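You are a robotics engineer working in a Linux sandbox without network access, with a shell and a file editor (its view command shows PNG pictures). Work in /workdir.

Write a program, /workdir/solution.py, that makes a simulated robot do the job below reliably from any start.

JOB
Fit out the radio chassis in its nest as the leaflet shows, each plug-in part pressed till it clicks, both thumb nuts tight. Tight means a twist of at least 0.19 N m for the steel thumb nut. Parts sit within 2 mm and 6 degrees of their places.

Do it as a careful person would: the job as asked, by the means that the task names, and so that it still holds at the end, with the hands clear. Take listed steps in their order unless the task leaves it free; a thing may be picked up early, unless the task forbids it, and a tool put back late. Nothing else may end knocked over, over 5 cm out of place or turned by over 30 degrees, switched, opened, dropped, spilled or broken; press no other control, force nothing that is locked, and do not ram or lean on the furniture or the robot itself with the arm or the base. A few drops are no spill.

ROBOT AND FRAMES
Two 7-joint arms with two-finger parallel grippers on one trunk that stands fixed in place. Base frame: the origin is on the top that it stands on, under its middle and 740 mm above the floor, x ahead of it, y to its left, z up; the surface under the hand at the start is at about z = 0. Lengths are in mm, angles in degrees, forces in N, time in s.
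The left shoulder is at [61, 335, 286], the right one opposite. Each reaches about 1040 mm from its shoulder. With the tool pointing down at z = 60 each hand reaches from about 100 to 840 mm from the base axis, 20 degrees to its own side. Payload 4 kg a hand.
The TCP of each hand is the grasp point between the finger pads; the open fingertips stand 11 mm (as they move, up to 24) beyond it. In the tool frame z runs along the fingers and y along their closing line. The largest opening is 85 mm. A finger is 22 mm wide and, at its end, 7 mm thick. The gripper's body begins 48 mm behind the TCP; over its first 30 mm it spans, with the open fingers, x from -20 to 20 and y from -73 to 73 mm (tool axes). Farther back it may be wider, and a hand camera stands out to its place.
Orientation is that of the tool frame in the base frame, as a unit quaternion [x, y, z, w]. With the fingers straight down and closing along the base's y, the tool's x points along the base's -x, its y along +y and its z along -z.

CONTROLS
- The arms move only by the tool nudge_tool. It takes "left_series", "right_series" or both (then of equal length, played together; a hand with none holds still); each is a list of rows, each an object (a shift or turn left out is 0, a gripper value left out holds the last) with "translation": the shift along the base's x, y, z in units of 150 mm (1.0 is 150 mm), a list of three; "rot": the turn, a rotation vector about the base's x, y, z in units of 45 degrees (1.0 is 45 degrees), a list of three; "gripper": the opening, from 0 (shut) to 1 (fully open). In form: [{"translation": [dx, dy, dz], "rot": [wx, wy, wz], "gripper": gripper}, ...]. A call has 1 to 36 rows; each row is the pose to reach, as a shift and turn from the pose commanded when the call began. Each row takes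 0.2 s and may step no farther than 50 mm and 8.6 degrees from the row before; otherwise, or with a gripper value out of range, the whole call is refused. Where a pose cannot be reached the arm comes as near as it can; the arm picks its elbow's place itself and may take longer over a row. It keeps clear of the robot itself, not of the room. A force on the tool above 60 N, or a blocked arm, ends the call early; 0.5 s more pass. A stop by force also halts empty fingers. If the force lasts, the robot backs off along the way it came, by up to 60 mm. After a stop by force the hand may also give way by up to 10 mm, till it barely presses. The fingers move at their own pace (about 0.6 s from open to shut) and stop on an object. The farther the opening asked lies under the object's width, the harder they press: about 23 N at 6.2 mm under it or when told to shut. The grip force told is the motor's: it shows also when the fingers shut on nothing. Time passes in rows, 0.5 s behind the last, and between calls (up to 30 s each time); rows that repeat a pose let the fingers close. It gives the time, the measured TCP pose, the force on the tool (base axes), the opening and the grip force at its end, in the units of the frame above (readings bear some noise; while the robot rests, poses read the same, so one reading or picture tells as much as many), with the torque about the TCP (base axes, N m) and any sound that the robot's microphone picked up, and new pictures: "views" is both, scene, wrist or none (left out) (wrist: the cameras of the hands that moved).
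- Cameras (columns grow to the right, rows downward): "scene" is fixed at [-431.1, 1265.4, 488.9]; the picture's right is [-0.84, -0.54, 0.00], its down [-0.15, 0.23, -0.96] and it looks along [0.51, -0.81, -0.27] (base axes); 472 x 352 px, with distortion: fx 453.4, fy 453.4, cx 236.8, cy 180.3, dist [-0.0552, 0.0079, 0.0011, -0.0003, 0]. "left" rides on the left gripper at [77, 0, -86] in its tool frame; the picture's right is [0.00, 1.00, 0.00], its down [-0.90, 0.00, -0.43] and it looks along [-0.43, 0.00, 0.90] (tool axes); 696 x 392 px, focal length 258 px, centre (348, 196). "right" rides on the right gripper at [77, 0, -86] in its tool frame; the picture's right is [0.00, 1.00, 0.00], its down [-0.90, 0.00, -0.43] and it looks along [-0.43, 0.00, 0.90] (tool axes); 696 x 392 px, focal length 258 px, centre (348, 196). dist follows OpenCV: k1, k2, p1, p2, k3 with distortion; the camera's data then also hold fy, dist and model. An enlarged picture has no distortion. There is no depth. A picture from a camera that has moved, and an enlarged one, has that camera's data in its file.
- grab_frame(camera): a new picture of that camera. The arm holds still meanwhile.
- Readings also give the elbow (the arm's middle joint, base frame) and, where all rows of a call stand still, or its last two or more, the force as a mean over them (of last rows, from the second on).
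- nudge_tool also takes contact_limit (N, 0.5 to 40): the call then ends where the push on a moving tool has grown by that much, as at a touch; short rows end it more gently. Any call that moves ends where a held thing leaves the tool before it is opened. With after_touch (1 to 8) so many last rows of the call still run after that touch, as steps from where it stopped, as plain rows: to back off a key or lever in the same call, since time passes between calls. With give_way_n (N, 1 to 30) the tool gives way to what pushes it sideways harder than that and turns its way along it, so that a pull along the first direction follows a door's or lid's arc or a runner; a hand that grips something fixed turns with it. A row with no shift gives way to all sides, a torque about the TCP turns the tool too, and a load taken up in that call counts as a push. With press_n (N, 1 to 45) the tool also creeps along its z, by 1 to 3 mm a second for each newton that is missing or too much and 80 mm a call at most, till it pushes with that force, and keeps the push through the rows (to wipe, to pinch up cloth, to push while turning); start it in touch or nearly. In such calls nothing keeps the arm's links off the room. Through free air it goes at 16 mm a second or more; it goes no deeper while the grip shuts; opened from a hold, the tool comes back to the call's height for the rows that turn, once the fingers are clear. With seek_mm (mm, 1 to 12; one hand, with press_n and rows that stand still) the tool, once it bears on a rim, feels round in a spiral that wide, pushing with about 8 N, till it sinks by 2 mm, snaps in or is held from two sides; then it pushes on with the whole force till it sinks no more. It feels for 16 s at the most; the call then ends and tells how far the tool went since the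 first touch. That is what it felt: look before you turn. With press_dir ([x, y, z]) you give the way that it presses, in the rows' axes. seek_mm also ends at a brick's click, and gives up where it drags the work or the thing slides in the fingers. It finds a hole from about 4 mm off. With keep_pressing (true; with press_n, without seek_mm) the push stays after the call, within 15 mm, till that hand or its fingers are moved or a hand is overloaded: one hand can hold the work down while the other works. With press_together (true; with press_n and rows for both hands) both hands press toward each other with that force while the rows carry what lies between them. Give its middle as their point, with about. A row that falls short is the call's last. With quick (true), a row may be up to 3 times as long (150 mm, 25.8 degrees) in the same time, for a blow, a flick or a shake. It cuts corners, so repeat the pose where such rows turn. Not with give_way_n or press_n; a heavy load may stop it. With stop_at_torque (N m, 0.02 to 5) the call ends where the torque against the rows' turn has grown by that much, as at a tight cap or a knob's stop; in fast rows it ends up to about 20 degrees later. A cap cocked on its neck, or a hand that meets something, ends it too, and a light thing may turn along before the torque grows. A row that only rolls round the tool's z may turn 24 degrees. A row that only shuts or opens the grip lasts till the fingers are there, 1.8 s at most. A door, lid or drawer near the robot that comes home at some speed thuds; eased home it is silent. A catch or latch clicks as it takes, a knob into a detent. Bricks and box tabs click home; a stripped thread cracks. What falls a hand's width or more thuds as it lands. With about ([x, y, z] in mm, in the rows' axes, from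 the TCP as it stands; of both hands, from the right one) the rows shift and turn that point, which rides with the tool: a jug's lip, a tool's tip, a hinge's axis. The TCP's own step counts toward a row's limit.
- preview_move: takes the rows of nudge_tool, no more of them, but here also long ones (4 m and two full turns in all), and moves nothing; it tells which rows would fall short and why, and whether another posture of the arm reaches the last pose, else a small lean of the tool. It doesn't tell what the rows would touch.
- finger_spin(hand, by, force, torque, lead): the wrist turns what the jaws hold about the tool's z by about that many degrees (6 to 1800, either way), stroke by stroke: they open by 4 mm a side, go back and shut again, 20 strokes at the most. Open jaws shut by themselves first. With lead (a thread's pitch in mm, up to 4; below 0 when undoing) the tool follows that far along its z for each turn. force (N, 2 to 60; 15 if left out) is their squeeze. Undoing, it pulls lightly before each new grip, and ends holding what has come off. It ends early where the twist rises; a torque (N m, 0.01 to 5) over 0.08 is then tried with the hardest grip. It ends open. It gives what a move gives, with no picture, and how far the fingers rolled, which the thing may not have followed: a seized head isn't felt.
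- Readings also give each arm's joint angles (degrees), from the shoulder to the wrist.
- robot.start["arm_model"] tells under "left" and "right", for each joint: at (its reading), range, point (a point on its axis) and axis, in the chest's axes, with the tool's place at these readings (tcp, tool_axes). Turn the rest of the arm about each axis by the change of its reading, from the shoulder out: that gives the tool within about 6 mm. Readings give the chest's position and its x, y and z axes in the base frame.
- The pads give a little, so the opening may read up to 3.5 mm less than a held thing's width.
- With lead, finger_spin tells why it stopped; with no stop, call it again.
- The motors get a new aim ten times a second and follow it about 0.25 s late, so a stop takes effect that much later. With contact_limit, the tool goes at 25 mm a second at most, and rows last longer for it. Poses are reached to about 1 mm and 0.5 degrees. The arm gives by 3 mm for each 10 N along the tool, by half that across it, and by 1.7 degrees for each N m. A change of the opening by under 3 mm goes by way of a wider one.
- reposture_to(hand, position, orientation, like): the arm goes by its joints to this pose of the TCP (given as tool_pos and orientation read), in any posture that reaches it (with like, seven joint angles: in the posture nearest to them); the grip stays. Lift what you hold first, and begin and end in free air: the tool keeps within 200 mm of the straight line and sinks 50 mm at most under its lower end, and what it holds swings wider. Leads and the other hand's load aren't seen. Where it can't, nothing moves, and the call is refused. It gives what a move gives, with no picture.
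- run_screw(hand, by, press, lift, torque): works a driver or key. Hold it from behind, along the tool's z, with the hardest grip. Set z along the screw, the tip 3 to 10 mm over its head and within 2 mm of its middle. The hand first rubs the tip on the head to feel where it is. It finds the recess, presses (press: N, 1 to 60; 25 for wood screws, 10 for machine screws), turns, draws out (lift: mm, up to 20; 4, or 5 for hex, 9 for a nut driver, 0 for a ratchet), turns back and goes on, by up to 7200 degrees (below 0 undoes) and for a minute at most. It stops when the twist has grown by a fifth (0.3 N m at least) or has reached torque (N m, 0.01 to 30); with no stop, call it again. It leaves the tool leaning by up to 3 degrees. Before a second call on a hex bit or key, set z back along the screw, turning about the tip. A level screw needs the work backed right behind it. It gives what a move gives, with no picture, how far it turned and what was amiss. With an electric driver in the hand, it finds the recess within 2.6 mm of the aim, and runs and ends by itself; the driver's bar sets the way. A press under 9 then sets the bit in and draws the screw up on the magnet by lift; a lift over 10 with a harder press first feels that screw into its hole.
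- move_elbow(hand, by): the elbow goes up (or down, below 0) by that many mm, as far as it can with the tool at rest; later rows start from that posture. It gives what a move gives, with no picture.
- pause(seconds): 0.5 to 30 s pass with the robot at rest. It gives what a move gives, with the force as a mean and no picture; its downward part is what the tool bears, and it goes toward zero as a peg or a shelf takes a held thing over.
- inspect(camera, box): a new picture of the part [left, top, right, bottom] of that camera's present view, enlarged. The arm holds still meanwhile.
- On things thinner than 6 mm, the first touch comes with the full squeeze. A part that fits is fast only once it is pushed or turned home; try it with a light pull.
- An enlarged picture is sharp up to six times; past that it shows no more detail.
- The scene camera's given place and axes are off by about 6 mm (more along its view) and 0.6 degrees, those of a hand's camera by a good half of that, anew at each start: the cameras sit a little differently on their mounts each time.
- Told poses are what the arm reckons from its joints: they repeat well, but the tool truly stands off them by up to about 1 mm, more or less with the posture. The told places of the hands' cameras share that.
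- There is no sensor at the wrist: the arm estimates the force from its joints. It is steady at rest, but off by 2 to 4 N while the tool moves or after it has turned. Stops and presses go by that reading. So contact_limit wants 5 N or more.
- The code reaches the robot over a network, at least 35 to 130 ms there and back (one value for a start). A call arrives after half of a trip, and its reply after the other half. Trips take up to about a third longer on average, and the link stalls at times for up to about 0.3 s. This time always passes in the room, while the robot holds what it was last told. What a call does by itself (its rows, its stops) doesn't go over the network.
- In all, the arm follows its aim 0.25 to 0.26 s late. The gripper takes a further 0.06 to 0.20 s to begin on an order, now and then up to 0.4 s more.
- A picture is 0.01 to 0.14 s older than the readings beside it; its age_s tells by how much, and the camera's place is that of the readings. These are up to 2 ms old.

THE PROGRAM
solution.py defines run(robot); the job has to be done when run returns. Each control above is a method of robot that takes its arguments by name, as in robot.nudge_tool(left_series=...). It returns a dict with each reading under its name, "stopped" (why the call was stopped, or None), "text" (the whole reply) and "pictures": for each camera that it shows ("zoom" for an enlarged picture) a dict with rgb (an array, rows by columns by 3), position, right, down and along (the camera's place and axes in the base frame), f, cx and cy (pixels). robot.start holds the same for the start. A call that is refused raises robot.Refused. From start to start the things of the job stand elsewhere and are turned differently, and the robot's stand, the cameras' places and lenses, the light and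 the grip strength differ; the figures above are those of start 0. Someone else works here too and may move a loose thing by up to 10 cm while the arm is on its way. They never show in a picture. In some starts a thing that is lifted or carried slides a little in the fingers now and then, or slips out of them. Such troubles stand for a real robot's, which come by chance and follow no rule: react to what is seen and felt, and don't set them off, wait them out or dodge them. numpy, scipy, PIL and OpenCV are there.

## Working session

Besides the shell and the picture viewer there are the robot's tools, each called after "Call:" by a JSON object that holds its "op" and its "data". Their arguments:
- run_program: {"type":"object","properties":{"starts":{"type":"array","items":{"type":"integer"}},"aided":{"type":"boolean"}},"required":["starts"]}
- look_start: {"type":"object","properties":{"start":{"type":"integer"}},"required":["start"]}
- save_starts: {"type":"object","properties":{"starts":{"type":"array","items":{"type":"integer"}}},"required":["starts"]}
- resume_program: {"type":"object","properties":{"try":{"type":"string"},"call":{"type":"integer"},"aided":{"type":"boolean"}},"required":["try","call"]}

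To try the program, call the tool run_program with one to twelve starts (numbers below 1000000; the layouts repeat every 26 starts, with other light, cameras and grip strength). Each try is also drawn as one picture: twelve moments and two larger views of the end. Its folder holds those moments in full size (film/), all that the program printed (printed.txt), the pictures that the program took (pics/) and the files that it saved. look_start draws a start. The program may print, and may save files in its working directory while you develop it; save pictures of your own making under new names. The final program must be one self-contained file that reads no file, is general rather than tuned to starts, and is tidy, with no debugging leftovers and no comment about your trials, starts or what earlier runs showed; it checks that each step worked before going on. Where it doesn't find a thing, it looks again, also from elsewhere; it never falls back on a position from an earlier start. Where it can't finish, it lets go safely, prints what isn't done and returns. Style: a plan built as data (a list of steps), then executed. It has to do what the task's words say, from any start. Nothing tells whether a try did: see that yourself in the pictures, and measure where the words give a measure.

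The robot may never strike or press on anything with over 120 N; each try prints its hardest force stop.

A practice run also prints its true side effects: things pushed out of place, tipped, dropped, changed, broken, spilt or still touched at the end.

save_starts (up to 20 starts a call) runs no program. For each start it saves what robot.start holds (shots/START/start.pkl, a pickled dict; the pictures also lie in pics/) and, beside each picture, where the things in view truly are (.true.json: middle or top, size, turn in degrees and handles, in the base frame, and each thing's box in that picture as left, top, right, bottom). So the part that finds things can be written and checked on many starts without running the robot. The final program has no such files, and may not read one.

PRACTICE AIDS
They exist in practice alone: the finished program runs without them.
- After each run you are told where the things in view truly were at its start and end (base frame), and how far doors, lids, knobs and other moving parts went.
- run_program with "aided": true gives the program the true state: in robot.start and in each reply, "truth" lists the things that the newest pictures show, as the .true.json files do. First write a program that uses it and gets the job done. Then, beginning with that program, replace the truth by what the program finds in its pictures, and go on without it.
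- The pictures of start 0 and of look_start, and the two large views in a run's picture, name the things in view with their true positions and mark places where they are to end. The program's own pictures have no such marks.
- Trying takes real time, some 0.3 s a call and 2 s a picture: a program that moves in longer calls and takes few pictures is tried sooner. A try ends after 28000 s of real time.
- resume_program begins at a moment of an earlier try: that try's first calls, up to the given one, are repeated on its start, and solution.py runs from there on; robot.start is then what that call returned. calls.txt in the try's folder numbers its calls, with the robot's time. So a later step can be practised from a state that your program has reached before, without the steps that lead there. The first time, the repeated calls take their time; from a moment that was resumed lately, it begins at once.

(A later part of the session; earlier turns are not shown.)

Call:
{"op": "run_program", "data": {"starts": [194,195,196,197,198,199,200,201], "aided": true}}

```text
start 194: the program ran to its end; ended at 3471 s after 1271 calls; force stops 0; side effects: none; picture: runs/032_start194/film.png
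truly, at the start (base frame, mm): green main board middle [234.0, 194.0, 24.0], turned 27.0 degrees; white spacer middle [-29.0, 369.0, 16.0], turned 60.0 degrees; white spacer middle [176.0, 399.0, 16.0], turned -84.0 degrees; hold-down bridge middle [365.0, -131.0, 8.0], turned 81.0 degrees; brown power connector middle [-66.0, 269.0, 12.0], turned 17.0 degrees; grey speaker connector middle [367.0, 175.0, 12.0], turned 109.0 degrees; yellow phone connector middle [338.0, 399.0, 12.0], turned 142.0 degrees; silver tuner middle [269.0, -214.0, 15.0], turned -136.0 degrees; blue wireless module middle [185.0, -285.0, 15.0], turned -106.0 degrees; black heat sink middle [370.0, -291.0, 13.0], turned -8.0 degrees; gold shield can middle [368.0, 42.0, 8.0], turned -143.0 degrees; orange relay middle [-63.0, -419.0, 11.0], turned 6.0 degrees; steel thumb nut middle [305.0, -134.0, 9.0], turned 77.0 degrees; leaflet middle [514.0, 14.0, 133.0], turned -92.0 degrees
truly, at the end (base frame, mm): green main board middle [192.0, -40.0, 32.0], turned -90.0 degrees; white spacer middle [192.0, -112.0, 37.0], turned -62.0 degrees; white spacer middle [193.0, 32.0, 37.0], turned -114.0 degrees; hold-down bridge middle [192.0, -40.0, 61.0], turned 89.0 degrees; brown power connector middle [242.0, 6.0, 34.0], turned -90.0 degrees; grey speaker connector middle [242.0, -42.0, 34.0], turned 90.0 degrees; yellow phone connector middle [242.0, -86.0, 34.0], turned 90.0 degrees; silver tuner middle [192.0, -6.0, 37.0], turned -90.0 degrees; blue wireless module middle [192.0, -77.0, 37.0], turned -90.0 degrees; black heat sink middle [145.0, 16.0, 35.0], turned -90.0 degrees; gold shield can middle [145.0, -26.0, 30.0], turned -90.0 degrees; orange relay middle [145.0, -80.0, 33.0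], turned 1.0 degrees; orange relay middle [145.0, -56.0, 33.0], turned 0.0 degrees; red blade fuse middle [136.0, -107.0, 31.0], turned -91.0 degrees; green blade fuse middle [162.0, -107.0, 31.0], turned -90.0 degrees; steel thumb nut middle [192.0, -112.0, 66.0], turned 11.0 degrees
truly, parts that move: brown mailer right inner wall turns from 90 (shut) to 0 (open) degrees: 0 at the start, 0 to 0 on the way, 0 at the end; brown mailer right lid wing turns from 90 (shut) to 0 (open) degrees: 0 at the start, 0 to 0 on the way, 0 at the end
recovered 3 failed 0
robot time 3470.6 real 3957 cpu 486

start 195: the program ran to its end; ended at 2813 s after 1089 calls; force stops 0; side effects: none; picture: runs/032_start195/film.png
truly, at the start (base frame, mm): green main board middle [358.0, 405.0, 23.0], turned -168.0 degrees; white spacer middle [435.0, 232.0, 16.0], turned 149.0 degrees; white spacer middle [177.0, 465.0, 16.0], turned 148.0 degrees; hold-down bridge middle [413.0, -105.0, 8.0], turned -77.0 degrees; brown power connector middle [198.0, 551.0, 12.0], turned -136.0 degrees; grey speaker connector middle [506.0, 494.0, 12.0], turned 160.0 degrees; yellow phone connector middle [247.0, 536.0, 12.0], turned 103.0 degrees; silver tuner middle [448.0, -305.0, 15.0], turned 59.0 degrees; blue wireless module middle [425.0, 44.0, 15.0], turned -139.0 degrees; black heat sink middle [331.0, -380.0, 13.0], turned 144.0 degrees; gold shield can middle [456.0, 173.0, 8.0], turned 95.0 degrees; orange relay middle [342.0, -146.0, 11.0], turned 131.0 degrees; orange relay middle [293.0, -131.0, 11.0], turned 121.0 degrees; green blade fuse middle [462.0, -12.0, 10.0], turned 89.0 degrees; steel thumb nut middle [205.0, -131.0, 9.0], turned 28.0 degrees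; steel thumb nut middle [314.0, 10.0, 9.0], turned -43.0 degrees
truly, at the end (base frame, mm): green main board middle [292.0, 161.0, 32.0], turned -90.0 degrees; white spacer middle [292.0, 233.0, 37.0], turned 178.0 degrees; white spacer middle [292.0, 88.0, 37.0], turned 134.0 degrees; hold-down bridge middle [292.0, 161.0, 61.0], turned -91.0 degrees; brown power connector middle [342.0, 207.0, 34.0], turned 90.0 degrees; grey speaker connector middle [342.0, 159.0, 34.0], turned 91.0 degrees; yellow phone connector middle [342.0, 115.0, 34.0], turned 91.0 degrees; silver tuner middle [292.0, 195.0, 37.0], turned 90.0 degrees; blue wireless module middle [292.0, 124.0, 37.0], turned -90.0 degrees; black heat sink middle [245.0, 217.0, 35.0], turned 90.0 degrees; gold shield can middle [245.0, 175.0, 30.0], turned 90.0 degrees; orange relay middle [245.0, 145.0, 33.0], turned -180.0 degrees; orange relay middle [245.0, 121.0, 33.0], turned -90.0 degrees; red blade fuse middle [236.0, 94.0, 31.0], turned -90.0 degrees; green blade fuse middle [262.0, 94.0, 31.0], turned 90.0 degrees; steel thumb nut middle [292.0, 88.0, 66.0], turned 23.0 degrees
recovered 4 failed 0
robot time 2813.3 real 3335 cpu 385

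start 196: the program ran to its end; ended at 575 s after 307 calls; force stops 0; side effects: none; picture: runs/032_start196/film.png
truly, at the start (base frame, mm): green main board middle [100.0, 130.0, 12.0], turned -19.0 degrees; white spacer middle [-170.0, 129.0, 16.0], turned -11.0 degrees; white spacer middle [-64.0, -249.0, 16.0], turned -95.0 degrees; hold-down bridge middle [255.0, -541.0, 8.0], turned 135.0 degrees; brown power connector middle [-78.0, 53.0, 12.0], turned -160.0 degrees; grey speaker connector middle [-26.0, -180.0, 12.0], turned -23.0 degrees; yellow phone connector middle [47.0, -203.0, 12.0], turned 147.0 degrees; silver tuner middle [423.0, -303.0, 15.0], turned 110.0 degrees; blue wireless module middle [366.0, -405.0, 15.0], turned -141.0 degrees; black heat sink middle [681.0, -404.0, 13.0], turned -75.0 degrees; gold shield can middle [608.0, -467.0, 8.0], turned 69.0 degrees; orange relay middle [381.0, -464.0, 11.0], turned 148.0 degrees; orange relay middle [385.0, -151.0, 11.0], turned 171.0 degrees; red blade fuse middle [536.0, -337.0, 10.0], turned 54.0 degrees; green blade fuse middle [417.0, -508.0, 10.0], turned -77.0 degrees; steel thumb nut middle [383.0, -332.0, 9.0], turned -61.0 degrees
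truly, at the end (base frame, mm): green main board middle [228.0, -266.0, 71.0], turned -40.0 degrees; white spacer middle [-170.0, 129.0, 16.0], turned -11.0 degrees; white spacer middle [-64.0, -249.0, 16.0], turned -95.0 degrees; hold-down bridge middle [255.0, -541.0, 8.0], turned 135.0 degrees; brown power connector middle [-78.0, 53.0, 12.0], turned -160.0 degrees; grey speaker connector middle [-26.0, -180.0, 12.0], turned -23.0 degrees; yellow phone connector middle [47.0, -203.0, 12.0], turned 147.0 degrees; silver tuner middle [423.0, -303.0, 15.0], turned 110.0 degrees; blue wireless module middle [366.0, -405.0, 15.0], turned -141.0 degrees; black heat sink middle [681.0, -404.0, 13.0], turned -75.0 degrees; gold shield can middle [608.0, -467.0, 8.0], turned 69.0 degrees; orange relay middle [381.0, -464.0, 11.0], turned 148.0 degrees; orange relay middle [385.0, -151.0, 11.0], turned 171.0 degrees; red blade fuse middle [536.0, -337.0, 10.0], turned 54.0 degrees; green blade fuse middle [417.0, -508.0, 10.0], turned -77.0 degrees; steel thumb nut middle [383.0, -332.0, 9.0], turned -61.0 degrees
failed board onto the studs, red ring over the red pin the green main board is nowhere to be seen
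recovered 0 failed 1
robot time 574.5 real 870 cpu 195

start 197: the program did not end by itself; ended at 1616 s after 768 calls; force stops 0; side effects: none; picture: runs/032_start197/film.png
truly, at the start (base frame, mm): green main board middle [292.0, 382.0, 24.0], turned -90.0 degrees; white spacer middle [160.0, 509.0, 16.0], turned -170.0 degrees; white spacer middle [175.0, 442.0, 16.0], turned -51.0 degrees; hold-down bridge middle [382.0, 35.0, 8.0], turned 26.0 degrees; brown power connector middle [437.0, 191.0, 12.0], turned -79.0 degrees; grey speaker connector middle [432.0, 511.0, 12.0], turned -73.0 degrees; yellow phone connector middle [270.0, 565.0, 12.0], turned 84.0 degrees; silver tuner middle [458.0, -294.0, 15.0], turned 129.0 degrees; blue wireless module middle [359.0, -199.0, 15.0], turned 120.0 degrees; gold shield can middle [241.0, -196.0, 8.0], turned 176.0 degrees; orange relay middle [228.0, -3.0, 11.0], turned -51.0 degrees; red blade fuse middle [397.0, -294.0, 10.0], turned 31.0 degrees; green blade fuse middle [416.0, -99.0, 10.0], turned -65.0 degrees; steel thumb nut middle [361.0, -111.0, 9.0], turned 127.0 degrees; steel thumb nut middle [500.0, -152.0, 9.0], turned 133.0 degrees; leaflet middle [606.0, 129.0, 133.0], turned -97.0 degrees
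truly, at the end (base frame, mm): green main board middle [293.0, 160.0, 32.0], turned -90.0 degrees; white spacer middle [160.0, 509.0, 16.0], turned -170.0 degrees; white spacer middle [175.0, 442.0, 16.0], turned -51.0 degrees; hold-down bridge middle [382.0, 35.0, 8.0], turned 26.0 degrees; brown power connector middle [343.0, 206.0, 34.0], turned -89.0 degrees; grey speaker connector middle [343.0, 158.0, 34.0], turned -90.0 degrees; yellow phone connector middle [343.0, 114.0, 34.0], turned -90.0 degrees; silver tuner middle [293.0, 194.0, 37.0], turned -90.0 degrees; blue wireless module middle [293.0, 123.0, 37.0], turned 90.0 degrees; black heat sink middle [222.0, 365.0, 10.0], turned -178.0 degrees; gold shield can middle [310.0, -24.0, 11.0], turned -149.0 degrees; orange relay middle [120.0, 57.0, 11.0], turned 133.0 degrees; orange relay middle [228.0, -3.0, 11.0], turned -51.0 degrees; red blade fuse middle [397.0, -294.0, 10.0], turned 31.0 degrees; green blade fuse middle [416.0, -99.0, 10.0], turned -65.0 degrees; steel thumb nut middle [361.0, -111.0, 9.0], turned 127.0 degrees
failed gold shield can into its socket the gold shield can is nowhere to be seen

start 198: the program ran to its end; ended at 6004 s after 2298 calls; force stops 0; side effects: none; picture: runs/032_start198/film.png
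truly, at the start (base frame, mm): green main board middle [197.0, -16.0, 23.0], turned -115.0 degrees; white spacer middle [-2.0, -143.0, 16.0], turned 71.0 degrees; white spacer middle [-47.0, -135.0, 16.0], turned 4.0 degrees; hold-down bridge middle [350.0, -530.0, 8.0], turned -76.0 degrees; brown power connector middle [436.0, -72.0, 12.0], turned -34.0 degrees; grey speaker connector middle [54.0, 138.0, 12.0], turned -27.0 degrees; yellow phone connector middle [194.0, 162.0, 12.0], turned -176.0 degrees; silver tuner middle [591.0, -297.0, 15.0], turned 77.0 degrees; blue wireless module middle [630.0, -413.0, 15.0], turned -42.0 degrees; black heat sink middle [449.0, -347.0, 13.0], turned 169.0 degrees; gold shield can middle [276.0, -358.0, 8.0], turned -40.0 degrees; orange relay middle [380.0, -66.0, 11.0], turned 127.0 degrees; orange relay middle [715.0, -417.0, 11.0], turned -95.0 degrees; red blade fuse middle [223.0, -297.0, 10.0], turned -110.0 degrees; green blade fuse middle [537.0, -314.0, 10.0], turned 31.0 degrees; steel thumb nut middle [397.0, -425.0, 9.0], turned 100.0 degrees
truly, at the end (base frame, mm): green main board middle [305.0, -176.0, 32.0], turned -45.0 degrees; white spacer middle [255.0, -124.0, 38.0], turned 116.0 degrees; white spacer middle [357.0, -226.0, 38.0], turned 78.0 degrees; hold-down bridge middle [270.0, -175.0, 30.0], turned -48.0 degrees; brown power connector middle [308.0, -108.0, 34.0], turned -45.0 degrees; grey speaker connector middle [342.0, -142.0, 34.0], turned 135.0 degrees; yellow phone connector middle [373.0, -173.0, 34.0], turned 135.0 degrees; silver tuner middle [281.0, -152.0, 37.0], turned 135.0 degrees; blue wireless module middle [331.0, -202.0, 37.0], turned -45.0 degrees; black heat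 sink middle [232.0, -170.0, 35.0], turned 135.0 degrees; gold shield can middle [262.0, -199.0, 30.0], turned -45.0 degrees; orange relay middle [283.0, -220.0, 33.0], turned 135.0 degrees; orange relay middle [300.0, -237.0, 33.0], turned -45.0 degrees; red blade fuse middle [313.0, -263.0, 31.0], turned -45.0 degrees; green blade fuse middle [333.0, -246.0, 35.0], turned 135.0 degrees; steel thumb nut middle [397.0, -425.0, 9.0], turned 100.0 degrees
failed green blade fuse into its socket the green blade fuse is nowhere to be seen
CRASH AssertionError('time cap')
robot time 6003.6 real 6564 cpu 1477

start 199: the program ran to its end; ended at 2071 s after 759 calls; force stops 0; side effects: none; picture: runs/032_start199/film.png
truly, at the start (base frame, mm): green main board middle [320.0, 351.0, 23.0], turned 5.0 degrees; white spacer middle [141.0, 596.0, 16.0], turned 105.0 degrees; white spacer middle [247.0, 516.0, 16.0], turned 56.0 degrees; hold-down bridge middle [314.0, -102.0, 8.0], turned 106.0 degrees; brown power connector middle [328.0, 562.0, 12.0], turned -119.0 degrees; grey speaker connector middle [122.0, 487.0, 12.0], turned -8.0 degrees; yellow phone connector middle [307.0, 647.0, 12.0], turned -87.0 degrees; silver tuner middle [470.0, -216.0, 15.0], turned 152.0 degrees; blue wireless module middle [229.0, -315.0, 15.0], turned 127.0 degrees; orange relay middle [431.0, 88.0, 11.0], turned -127.0 degrees; red blade fuse middle [247.0, -159.0, 10.0], turned -172.0 degrees; green blade fuse middle [381.0, -158.0, 10.0], turned 154.0 degrees; steel thumb nut middle [420.0, -90.0, 9.0], turned -140.0 degrees; leaflet middle [573.0, 160.0, 133.0], turned -90.0 degrees
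truly, at the end (base frame, mm): green main board middle [292.0, 159.0, 32.0], turned -90.0 degrees; white spacer middle [292.0, 231.0, 37.0], turned 18.0 degrees; white spacer middle [292.0, 88.0, 37.0], turned -38.0 degrees; hold-down bridge middle [291.0, 160.0, 61.0], turned 90.0 degrees; brown power connector middle [342.0, 206.0, 34.0], turned -90.0 degrees; grey speaker connector middle [342.0, 158.0, 34.0], turned 90.0 degrees; yellow phone connector middle [342.0, 114.0, 34.0], turned -90.0 degrees; silver tuner middle [292.0, 193.0, 37.0], turned -90.0 degrees; blue wireless module middle [292.0, 122.0, 37.0], turned -90.0 degrees; black heat sink middle [245.0, 215.0, 35.0], turned -90.0 degrees; gold shield can middle [245.0, 173.0, 30.0], turned -89.0 degrees; orange relay middle [245.0, 119.0, 33.0], turned 0.0 degrees; orange relay middle [245.0, 143.0, 33.0], turned -90.0 degrees; red blade fuse middle [236.0, 92.0, 31.0], turned -90.0 degrees; green blade fuse middle [262.0, 92.0, 31.0], turned -90.0 degrees; steel thumb nut middle [292.0, 88.0, 66.0], turned -147.0 degrees
recovered 3 failed 0
robot time 2070.6 real 2763 cpu 223

start 200: the program ran to its end; ended at 3993 s after 1645 calls; force stops 0; side effects: none; picture: runs/032_start200/film.png
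truly, at the start (base frame, mm): green main board middle [340.0, 382.0, 24.0], turned 138.0 degrees; white spacer middle [153.0, 405.0, 16.0], turned -11.0 degrees; white spacer middle [297.0, 653.0, 16.0], turned -20.0 degrees; hold-down bridge middle [450.0, 90.0, 8.0], turned -103.0 degrees; brown power connector middle [472.0, 225.0, 12.0], turned 57.0 degrees; grey speaker connector middle [71.0, 450.0, 12.0], turned 120.0 degrees; yellow phone connector middle [160.0, 604.0, 12.0], turned -128.0 degrees; blue wireless module middle [514.0, -103.0, 15.0], turned 176.0 degrees; gold shield can middle [267.0, 2.0, 8.0], turned -173.0 degrees; orange relay middle [207.0, -51.0, 11.0], turned -12.0 degrees; red blade fuse middle [314.0, -167.0, 10.0], turned 110.0 degrees; green blade fuse middle [478.0, -149.0, 10.0], turned 44.0 degrees; steel thumb nut middle [257.0, -161.0, 9.0], turned -56.0 degrees; steel thumb nut middle [364.0, -54.0, 9.0], turned -3.0 degrees; leaflet middle [610.0, 149.0, 133.0], turned -91.0 degrees
truly, at the end (base frame, mm): green main board middle [292.0, 160.0, 32.0], turned -90.0 degrees; white spacer middle [292.0, 232.0, 38.0], turned -70.0 degrees; white spacer middle [341.0, 201.0, 61.0], turned -58.0 degrees; hold-down bridge middle [462.0, 85.0, 8.0], turned -99.0 degrees; brown power connector middle [342.0, 205.0, 34.0], turned -90.0 degrees; grey speaker connector middle [342.0, 158.0, 34.0], turned -90.0 degrees; yellow phone connector middle [342.0, 114.0, 34.0], turned 90.0 degrees; silver tuner middle [292.0, 194.0, 37.0], turned -90.0 degrees; blue wireless module middle [292.0, 123.0, 37.0], turned -90.0 degrees; black heat sink middle [245.0, 216.0, 35.0], turned -90.0 degrees; gold shield can middle [245.0,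 174.0, 30.0], turned 90.0 degrees; orange relay middle [245.0, 120.0, 33.0], turned 0.0 degrees; orange relay middle [245.0, 144.0, 33.0], turned 0.0 degrees; red blade fuse middle [236.0, 93.0, 31.0], turned 90.0 degrees; green blade fuse middle [262.0, 93.0, 31.0], turned 90.0 degrees; steel thumb nut middle [257.0, -161.0, 9.0], turned -56.0 degrees
failed second spacer onto its stud the white spacer is nowhere to be seen
recovered 4 failed 1
robot time 3993.4 real 4554 cpu 818

start 201: the program ran to its end; ended at 2206 s after 834 calls; force stops 0; side effects: none; picture: runs/032_start201/film.png
truly, at the start (base frame, mm): green main board middle [248.0, 408.0, 24.0], turned -47.0 degrees; white spacer middle [455.0, 227.0, 16.0], turned 103.0 degrees; white spacer middle [508.0, 470.0, 16.0], turned -169.0 degrees; hold-down bridge middle [209.0, -27.0, 8.0], turned 10.0 degrees; brown power connector middle [426.0, 429.0, 12.0], turned 31.0 degrees; yellow phone connector middle [337.0, 579.0, 12.0], turned 67.0 degrees; silver tuner middle [427.0, 86.0, 15.0], turned -130.0 degrees; blue wireless module middle [263.0, -188.0, 15.0], turned 147.0 degrees; black heat sink middle [191.0, -370.0, 13.0], turned 58.0 degrees; gold shield can middle [418.0, 183.0, 8.0], turned 2.0 degrees; orange relay middle [178.0, 150.0, 11.0], turned -40.0 degrees; orange relay middle [411.0, -276.0, 11.0], turned -168.0 degrees; steel thumb nut middle [417.0, -124.0, 9.0], turned 136.0 degrees; steel thumb nut middle [363.0, -64.0, 9.0], turned 9.0 degrees; leaflet middle [583.0, 114.0, 133.0], turned -90.0 degrees
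truly, at the end (base frame, mm): green main board middle [292.0, 160.0, 32.0], turned -90.0 degrees; white spacer middle [292.0, 87.0, 37.0], turned 130.0 degrees; hold-down bridge middle [292.0, 160.0, 61.0], turned 90.0 degrees; brown power connector middle [342.0, 206.0, 34.0], turned -90.0 degrees; grey speaker connector middle [342.0, 158.0, 34.0], turned 90.0 degrees; yellow phone connector middle [342.0, 114.0, 34.0], turned 90.0 degrees; silver tuner middle [292.0, 194.0, 37.0], turned -90.0 degrees; blue wireless module middle [292.0, 123.0, 37.0], turned 90.0 degrees; black heat sink middle [244.0, 216.0, 35.0], turned -90.0 degrees; gold shield can middle [245.0, 174.0, 30.0], turned 90.0 degrees; orange relay middle [245.0, 144.0, 33.0], turned 0.0 degrees; orange relay middle [245.0, 120.0, 33.0], turned -90.0 degrees; red blade fuse middle [236.0, 93.0, 31.0], turned -90.0 degrees; green blade fuse middle [262.0, 93.0, 31.0], turned -90.0 degrees; steel thumb nut middle [292.0, 232.0, 66.0], turned -102.0 degrees; steel thumb nut middle [292.0, 88.0, 66.0], turned -77.0 degrees
recovered 2 failed 0
robot time 2206.2 real 2727 cpu 234
```

```bash
cd /workdir; for s in 194 195 196 197; do echo "== $s"; grep -E "DROPPED|RECOVERED|FAILED|ASTRAY|TROUBLE|skip|examine|set down" runs/032_start$s/log.txt | cut -c1-230; done; tail -3 runs/032_start197/log.txt | cut -c1-250; cat runs/032_start197/printed.txt | tail -5
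```

```text
== 194
[169 #80] TROUBLE the green main board slipped out of the fingers
[187 #94] examine green main board 0 views 1.0 (([0., 0., 1.]), ([237.56, 190.13,  25.08])) was [0. 0. 1.] [237.56 190.13  25.08]
[354 #162] examine grey speaker connector 4 views 0.5261335754055693 (([0., 0., 1.]), ([367.55, 174.94,  12.  ])) was [0. 0. 1.] [366.84 175.26  12.  ]
[385 #180] DROPPED grey speaker connector [245.21 -29.93  95.2 ] [([222.0, -46.0, 33.0], ([ 6., 30., 33.]))]
[541 #259] examine grey speaker connector 4 views 0.2791944674325782 (([0., 0., 1.]), ([ 218.21, -465.04,   12.  ])) was [0. 1. 0.] [ 213.53 -456.9     7.  ]
[770 #350] ASTRAY grey speaker connector [219.51 -45.54  40.5 ] 0.663543372755165 (([222.02, -46.48,  32.78]), ([0., 1., 0.]), (74.67840522261216))
[810 #364] set down 10.502270395849383
[810 #364] TROUBLE something is in the way on the bench
[837 #374] set down 3.6718808062249835
[877 #390] examine grey speaker connector 4 views 0.5151863562918626 (([0., 1., 0.]), ([  41.62, -173.82,    7.  ])) was [0. 1. 0.] [  43.42 -173.33    7.  ]
[926 #405] set down 9.63010666801646
[926 #405] TROUBLE something is in the way on the bench
[949 #414] set down -1.0800133704691461e-05
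[991 #430] examine grey speaker connector 4 views 0.4760905405380529 (([0., 1., 0.]), ([  41.98, -174.31,    7.  ])) was [0. 1. 0.] [  42.61 -173.94    7.  ]
[1031 #445] set down 9.962403101825615
[1031 #445] TROUBLE something is in the way on the bench
[1095 #473] examine grey speaker connector 4 views 0.6082035962252927 (([0., 1., 0.]), ([270.19, 197.04,   7.  ])) was [0. 1. 0.] [268.57 196.04   7.  ]
[1144 #488] set down 1.3823334592738448
[1183 #504] examine grey speaker connector 4 views 0.7210856479275859 (([0., 0., 1.]), ([342.43, -10.4 ,  12.  ])) was [0. 0. 1.] [342.07 -10.84  12.  ]
[1220 #522] RECOVERED grey speaker connector
[1353 #596] DROPPED gold shield can [ 184.88 -115.15   94.7 ] [([192.0, -206.0, 8.0], ([166.,  -0.,   8.]))]
[1402 #617] examine gold shield can 4 views 0.6178452757189369 (([-0., -0., -1.]), ([ 191.73, -207.06,    8.  ])) was [-0. -0. -1.] [ 192.02 -205.66    8.  ]
[1462 #633] set down -0.006788605778348611
[1510 #651] examine gold shield can 4 views 0.5315586187133272 (([0., 1., 0.]), ([  5.22, 127.23,  11.  ])) was [0. 1. 0.] [  0.92 126.32  11.  ]
[1559 #666] set down 5.081250818135086
[1592 #681] examine gold shield can 4 views 0.6729307771900358 (([0., 0., 1.]), ([202.05, 106.02,   8.  ])) was [0. 0. 1.] [201.08 107.99   8.  ]
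[1626 #697] RECOVERED gold shield can
[1656 #709] examine black heat sink 4 views 0.5628546019110463 (([0., 0., 1.]), ([ 370.62, -291.03,   13.  ])) was [0. 0. 1.] [ 371.03 -291.59   13.  ]
[1838 #788] DROPPED green blade fuse [ 156.9  -108.33   94.5 ] [([162.0, -107.0, 39.0], ([ 68., -30.,  39.]))]
[2070 #888] ASTRAY green blade fuse [213.51  -6.54  31.5 ] 0.2468540315206835 (([222.56,  -4.19,  22.71]), ([0., 1., 0.]), (89.60956231857155))
[2121 #900] ASTRAY green blade fuse [213.51 -78.54  31.5 ] 0.2864284420015248 (([205.48, -83.76,  23.96]), ([1., 0., 0.]), (83.32151381826972))
[2173 #912] ASTRAY green blade fuse [174.51  -6.54  34.5 ] 0.2907673161503712 (([181.96,   1.47,  18.6 ]), ([1., 0., 0.]), (67.60529536161027))
[2225 #924] ASTRAY green blade fuse [ 165.51 -105.54   46.5 ] 0.67956180211814 (([ 161.83, -107.68,   37.65]), ([1., 0., 0.]), (89.61982192802715))
[2269 #937] set down -0.3741341645335261
[2312 #953] examine green blade fuse 4 views 0.7154271550880582 (([0., 0., 1.]), ([322.51, -29.9 ,   9.5 ])) was [1. 0. 0.] [322.24 -31.01   9.5 ]
[2357 #973] RECOVERED green blade fuse
[2536 #1036] skip the hold-down bridge has been moved
[2542 #1040] examine hold-down bridge 0 views 1.0 (([0., 0., 1.]), ([365.08, -76.97,   8.  ])) was [0. 0. 1.] [365.08 -76.97   8.  ]
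[2586 #1065] TROUBLE the steel thumb nut slipped out of the fingers
[2637 #1088] examine steel thumb nut 4 views 0.5535510819082383 (([-0., -0., -1.]), ([319.68, -80.09,   8.5 ])) was [-0. -0. -1.] [320.05 -80.21   8.5 ]
[2962 #1138] set down -0.08694356087544186
[3004 #1155] examine steel thumb nut 4 views 0.45667684378615025 (([0., 1., 0.]), ([340.01, -30.37,  12.3 ])) was [0. 1. 0.] [342.24 -30.84  12.3 ]
[3059 #1170] TROUBLE the steel thumb nut slipped out of the fingers
[3141 #1206] examine steel thumb nut 4 views 0.6917088237896475 (([0.  , 0.73, 0.68]), ([239.23, 106.17,  10.33])) was [0.   0.73 0.68] [238.5  105.33  10.33]
[3189 #1221] set down 0.791240084123622
[3226 #1235] examine steel thumb nut 4 views 0.6549182442537367 (([0., 0., 1.]), ([341.98, -29.62,   8.5 ])) was [0. 0. 1.] [342.24 -30.84   8.5 ]
== 195
[211 #102] TROUBLE the green main board was not between the fingers
[230 #119] examine green main board 0 views 1.0 (([0., 0., 1.]), ([426.97, 448.61,  18.87])) was [0. 0. 1.] [426.97 448.61  18.87]
[344 #165] DROPPED brown power connector [226.41 255.31  95.1 ] [([226.0, 332.0, 14.0], ([-172.,  -67.,   14.]))]
[387 #186] examine brown power connector 4 views 0.27193122343962783 (([0., 1., 0.]), ([224.62, 331.84,   7.  ])) was [0. 1. 0.] [225.1  331.87   7.  ]
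[605 #289] ASTRAY brown power connector [235.74 303.61  46.5 ] 0.08402292628103568 (([237.24, 308.63,  52.67]), ([1., 0., 0.]), (85.98275393023779))
[682 #315] ASTRAY brown power connector [226.41 330.31  19.5 ] 0.6570685112725322 (([226.08, 331.89,  13.78]), ([0., 1., 0.]), (88.37805585288082))
[725 #329] set down -0.13869137064436288
[758 #343] examine brown power connector 4 views 0.6446440142098924 (([0., 1., 0.]), ([144.29, 156.75,   7.  ])) was [0. 1. 0.] [143.33 155.73   7.  ]
[800 #358] set down -0.41489076940240466
[832 #372] examine brown power connector 4 views 0.4948011456422736 (([0., 0., 1.]), ([143.24, 156.41,  12.  ])) was [0. 0. 1.] [143.33 155.73  12.  ]
[877 #391] RECOVERED brown power connector
[883 #394] TROUBLE the grey speaker connector has been moved
[922 #410] examine grey speaker connector 4 views 0.7039652229655191 (([0., 0., 1.]), ([521.5 , 497.55,  12.  ])) was [0. 0. 1.] [521.52 497.63  12.  ]
[996 #441] examine yellow phone connector 4 views 0.64378537034481 (([0., 0., 1.]), ([247.61, 536.27,  12.  ])) was [0. 0. 1.] [247.87 534.44  12.  ]
[1088 #493] DROPPED blue wireless module [231.47 212.99  95.2 ] [([164.0, 172.0, 7.0], ([ -12., -129.,    7.]))]
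[1135 #514] examine blue wireless module 4 views 0.6397004475971437 (([0., 1., 0.]), ([164.68, 171.54,   6.5 ])) was [0. 1. 0.] [165.42 170.88   6.5 ]
[1200 #531] set down 1.0707783372707098
[1252 #548] examine blue wireless module 4 views 0.5696487343520682 (([0., 0., 1.]), ([142.42, 156.12,  15.  ])) was [0. 0. 1.] [143.33 155.73  15.  ]
[1289 #565] RECOVERED blue wireless module
[1327 #579] examine gold shield can 4 views 0.6914371629355128 (([0., 0., 1.]), ([456.8 , 172.97,   8.  ])) was [0. 0. 1.] [457.92 171.34   8.  ]
[1391 #611] examine black heat sink 4 views 0.5390363552386992 (([0., 0., 1.]), ([ 331.78, -381.05,   13.  ])) was [0. 0. 1.] [ 332.08 -381.33   13.  ]
[1434 #626] set down 0.21908439521831724
[1526 #678] DROPPED orange relay [213.9  167.71  94.8 ] [([245.0, 144.0, 33.0], ([ 16., -48.,  33.])), ([225.0, 179.0, 35.0], ([-19., -68.,  35.]))]
[1717 #764] ASTRAY orange relay [226.74 177.61  40.5 ] 0.7491179607297129 (([225.25, 178.75,  34.51]), ([0., 0., 1.]), (20.11428978279274))
[1742 #777] set down -0.08859040609115709
[1775 #791] examine orange relay 4 views 0.7684984722439648 (([0., 0., 1.]), ([163.53, 156.  ,  11.  ])) was [0. 0. 1.] [163.33 155.78  11.  ]
[1815 #808] RECOVERED orange relay
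[1974 #882] DROPPED white spacer [307.8  141.13  94.59] [([292.0, 233.0, 38.0], ([-73.,  -1.,  38.])), ([298.0, 158.0, 60.0], ([ 2.,  5., 60.]))]
[2184 #966] ASTRAY white spacer [298.74 156.61  52.5 ] 0.954819297036414 (([298.6 , 157.21,  60.1 ]), ([0., 0., 1.]), (0.1553558720261133))
[2229 #979] set down 0.7306416435381848
[2261 #993] examine white spacer 4 views 0.7555708781617656 (([0., 0., 1.]), ([163.23, 155.64,  15.5 ])) was [0. 0. 1.] [163.33 155.78  15.5 ]
[2295 #1010] RECOVERED white spacer
== 196
[173 #91] DROPPED green main board [ 242.1  -257.25   95.46] [([228.0, -266.0, 71.0], ([  9., -19.,  71.]))]
[423 #210] ASTRAY green main board [ 213.95 -236.78   49.5 ] 0.17199674933994222 (([ 226.96, -248.73,   46.45]), ([0., 0., 1.]), (9.502650357216224))
[568 #302] FAILED green main board the green main board is nowhere to be seen
== 197
[309 #141] examine grey speaker connector 4 views 0.5781508967455644 (([0., 0., 1.]), ([432.24, 511.86,  12.  ])) was [0. 0. 1.] [431.98 512.48  12.  ]
[372 #176] DROPPED yellow phone connector [329.89  79.89  95.2 ] [([338.0, 122.0, 41.0], ([39., 45., 41.]))]
[568 #277] ASTRAY yellow phone connector [337.64 121.35  37.5 ] 0.8270634537351317 (([338.69, 122.84,  40.65]), ([0., 0., 1.]), (0.15511027610838282))
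[601 #290] set down 0.22114489504487977
[641 #304] examine yellow phone connector 4 views 0.8051652763135138 (([-0., -0., -1.]), ([434.15, 159.24,  12.  ])) was [0. 0. 1.] [433.53 159.01  12.  ]
[679 #319] set down 0.2743553631328517
[714 #333] examine yellow phone connector 4 views 0.7052765503562134 (([0., 1., 0.]), ([434.26, 158.75,   7.  ])) was [0. 1. 0.] [433.53 159.01   7.  ]
[753 #348] set down 0.445855547723248
[790 #364] examine yellow phone connector 4 views 0.6498772633146906 (([0., 0., 1.]), ([153.48, 161.16,  12.  ])) was [0. 0. 1.] [153.56 162.44  12.  ]
[830 #383] RECOVERED yellow phone connector
[918 #427] TROUBLE the gold shield can slipped out of the fingers
[982 #459] examine gold shield can 4 views 0.2512209719932677 (([0., 0., 1.]), ([310.99, -23.83,   8.  ])) was [-0. -0. -1.] [311.17 -24.99   8.  ]
[1218 #573] ASTRAY gold shield can [307.64  13.35  52.5 ] 0.18652491656894468 (([315.19,   3.95,  44.72]), ([1., 0., 0.]), (85.25709611044333))
[1251 #585] ASTRAY gold shield can [340.64 115.35  55.5 ] 0.1159092232754258 (([349.44, 117.67,  41.77]), ([0., 0., 1.]), (17.570409218939478))
[1326 #622] examine gold shield can 4 views 0.2570847013922316 (([0., 0., 1.]), ([310.86, -24.13,   8.  ])) was [-0. -0. -1.] [310.52 -23.92   8.  ]
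[1459 #694] FAILED gold shield can the gold shield can is nowhere to be seen
[1505 #718] DROPPED black heat sink [244.39 216.35  95.  ] [([222.0, 364.0, 10.0], ([-204.,  -69.,   10.]))]
[1546 #738] examine black heat sink 4 views 0.48753746716240326 (([0., 1., 0.]), ([222.01, 364.96,  10.  ])) was [0. 1. 0.] [221.81 364.56  10.  ]
[1581 #748] TROUBLE the robot refused a move: it found no way there; nothing moved
[1596 #757] set down 0.29788715360554363
[1599 #759]       l nudge [ 0.  0. 85.] g=-1 lim=None -> [221.5, 377.0, 110.3] w 45.9 F [-2.9, 0.0, 1.6] 
[1614 #760]       l repos [  -6   24    0  138    3   33 -144] -> [246.8, 359.3, 70.2] w 45.9 F [-7.1, 3.4, 2.9] [  -5   24    2  138    2   33 -142] 
[1616 #761]       l nudge [0 0 0] g=85 lim=None -> [246.8, 359.3, 70.2] w 84.7 F [-7.2, 3.4, 3.0] 
failed gold shield can into its socket the gold shield can is nowhere to be seen
```

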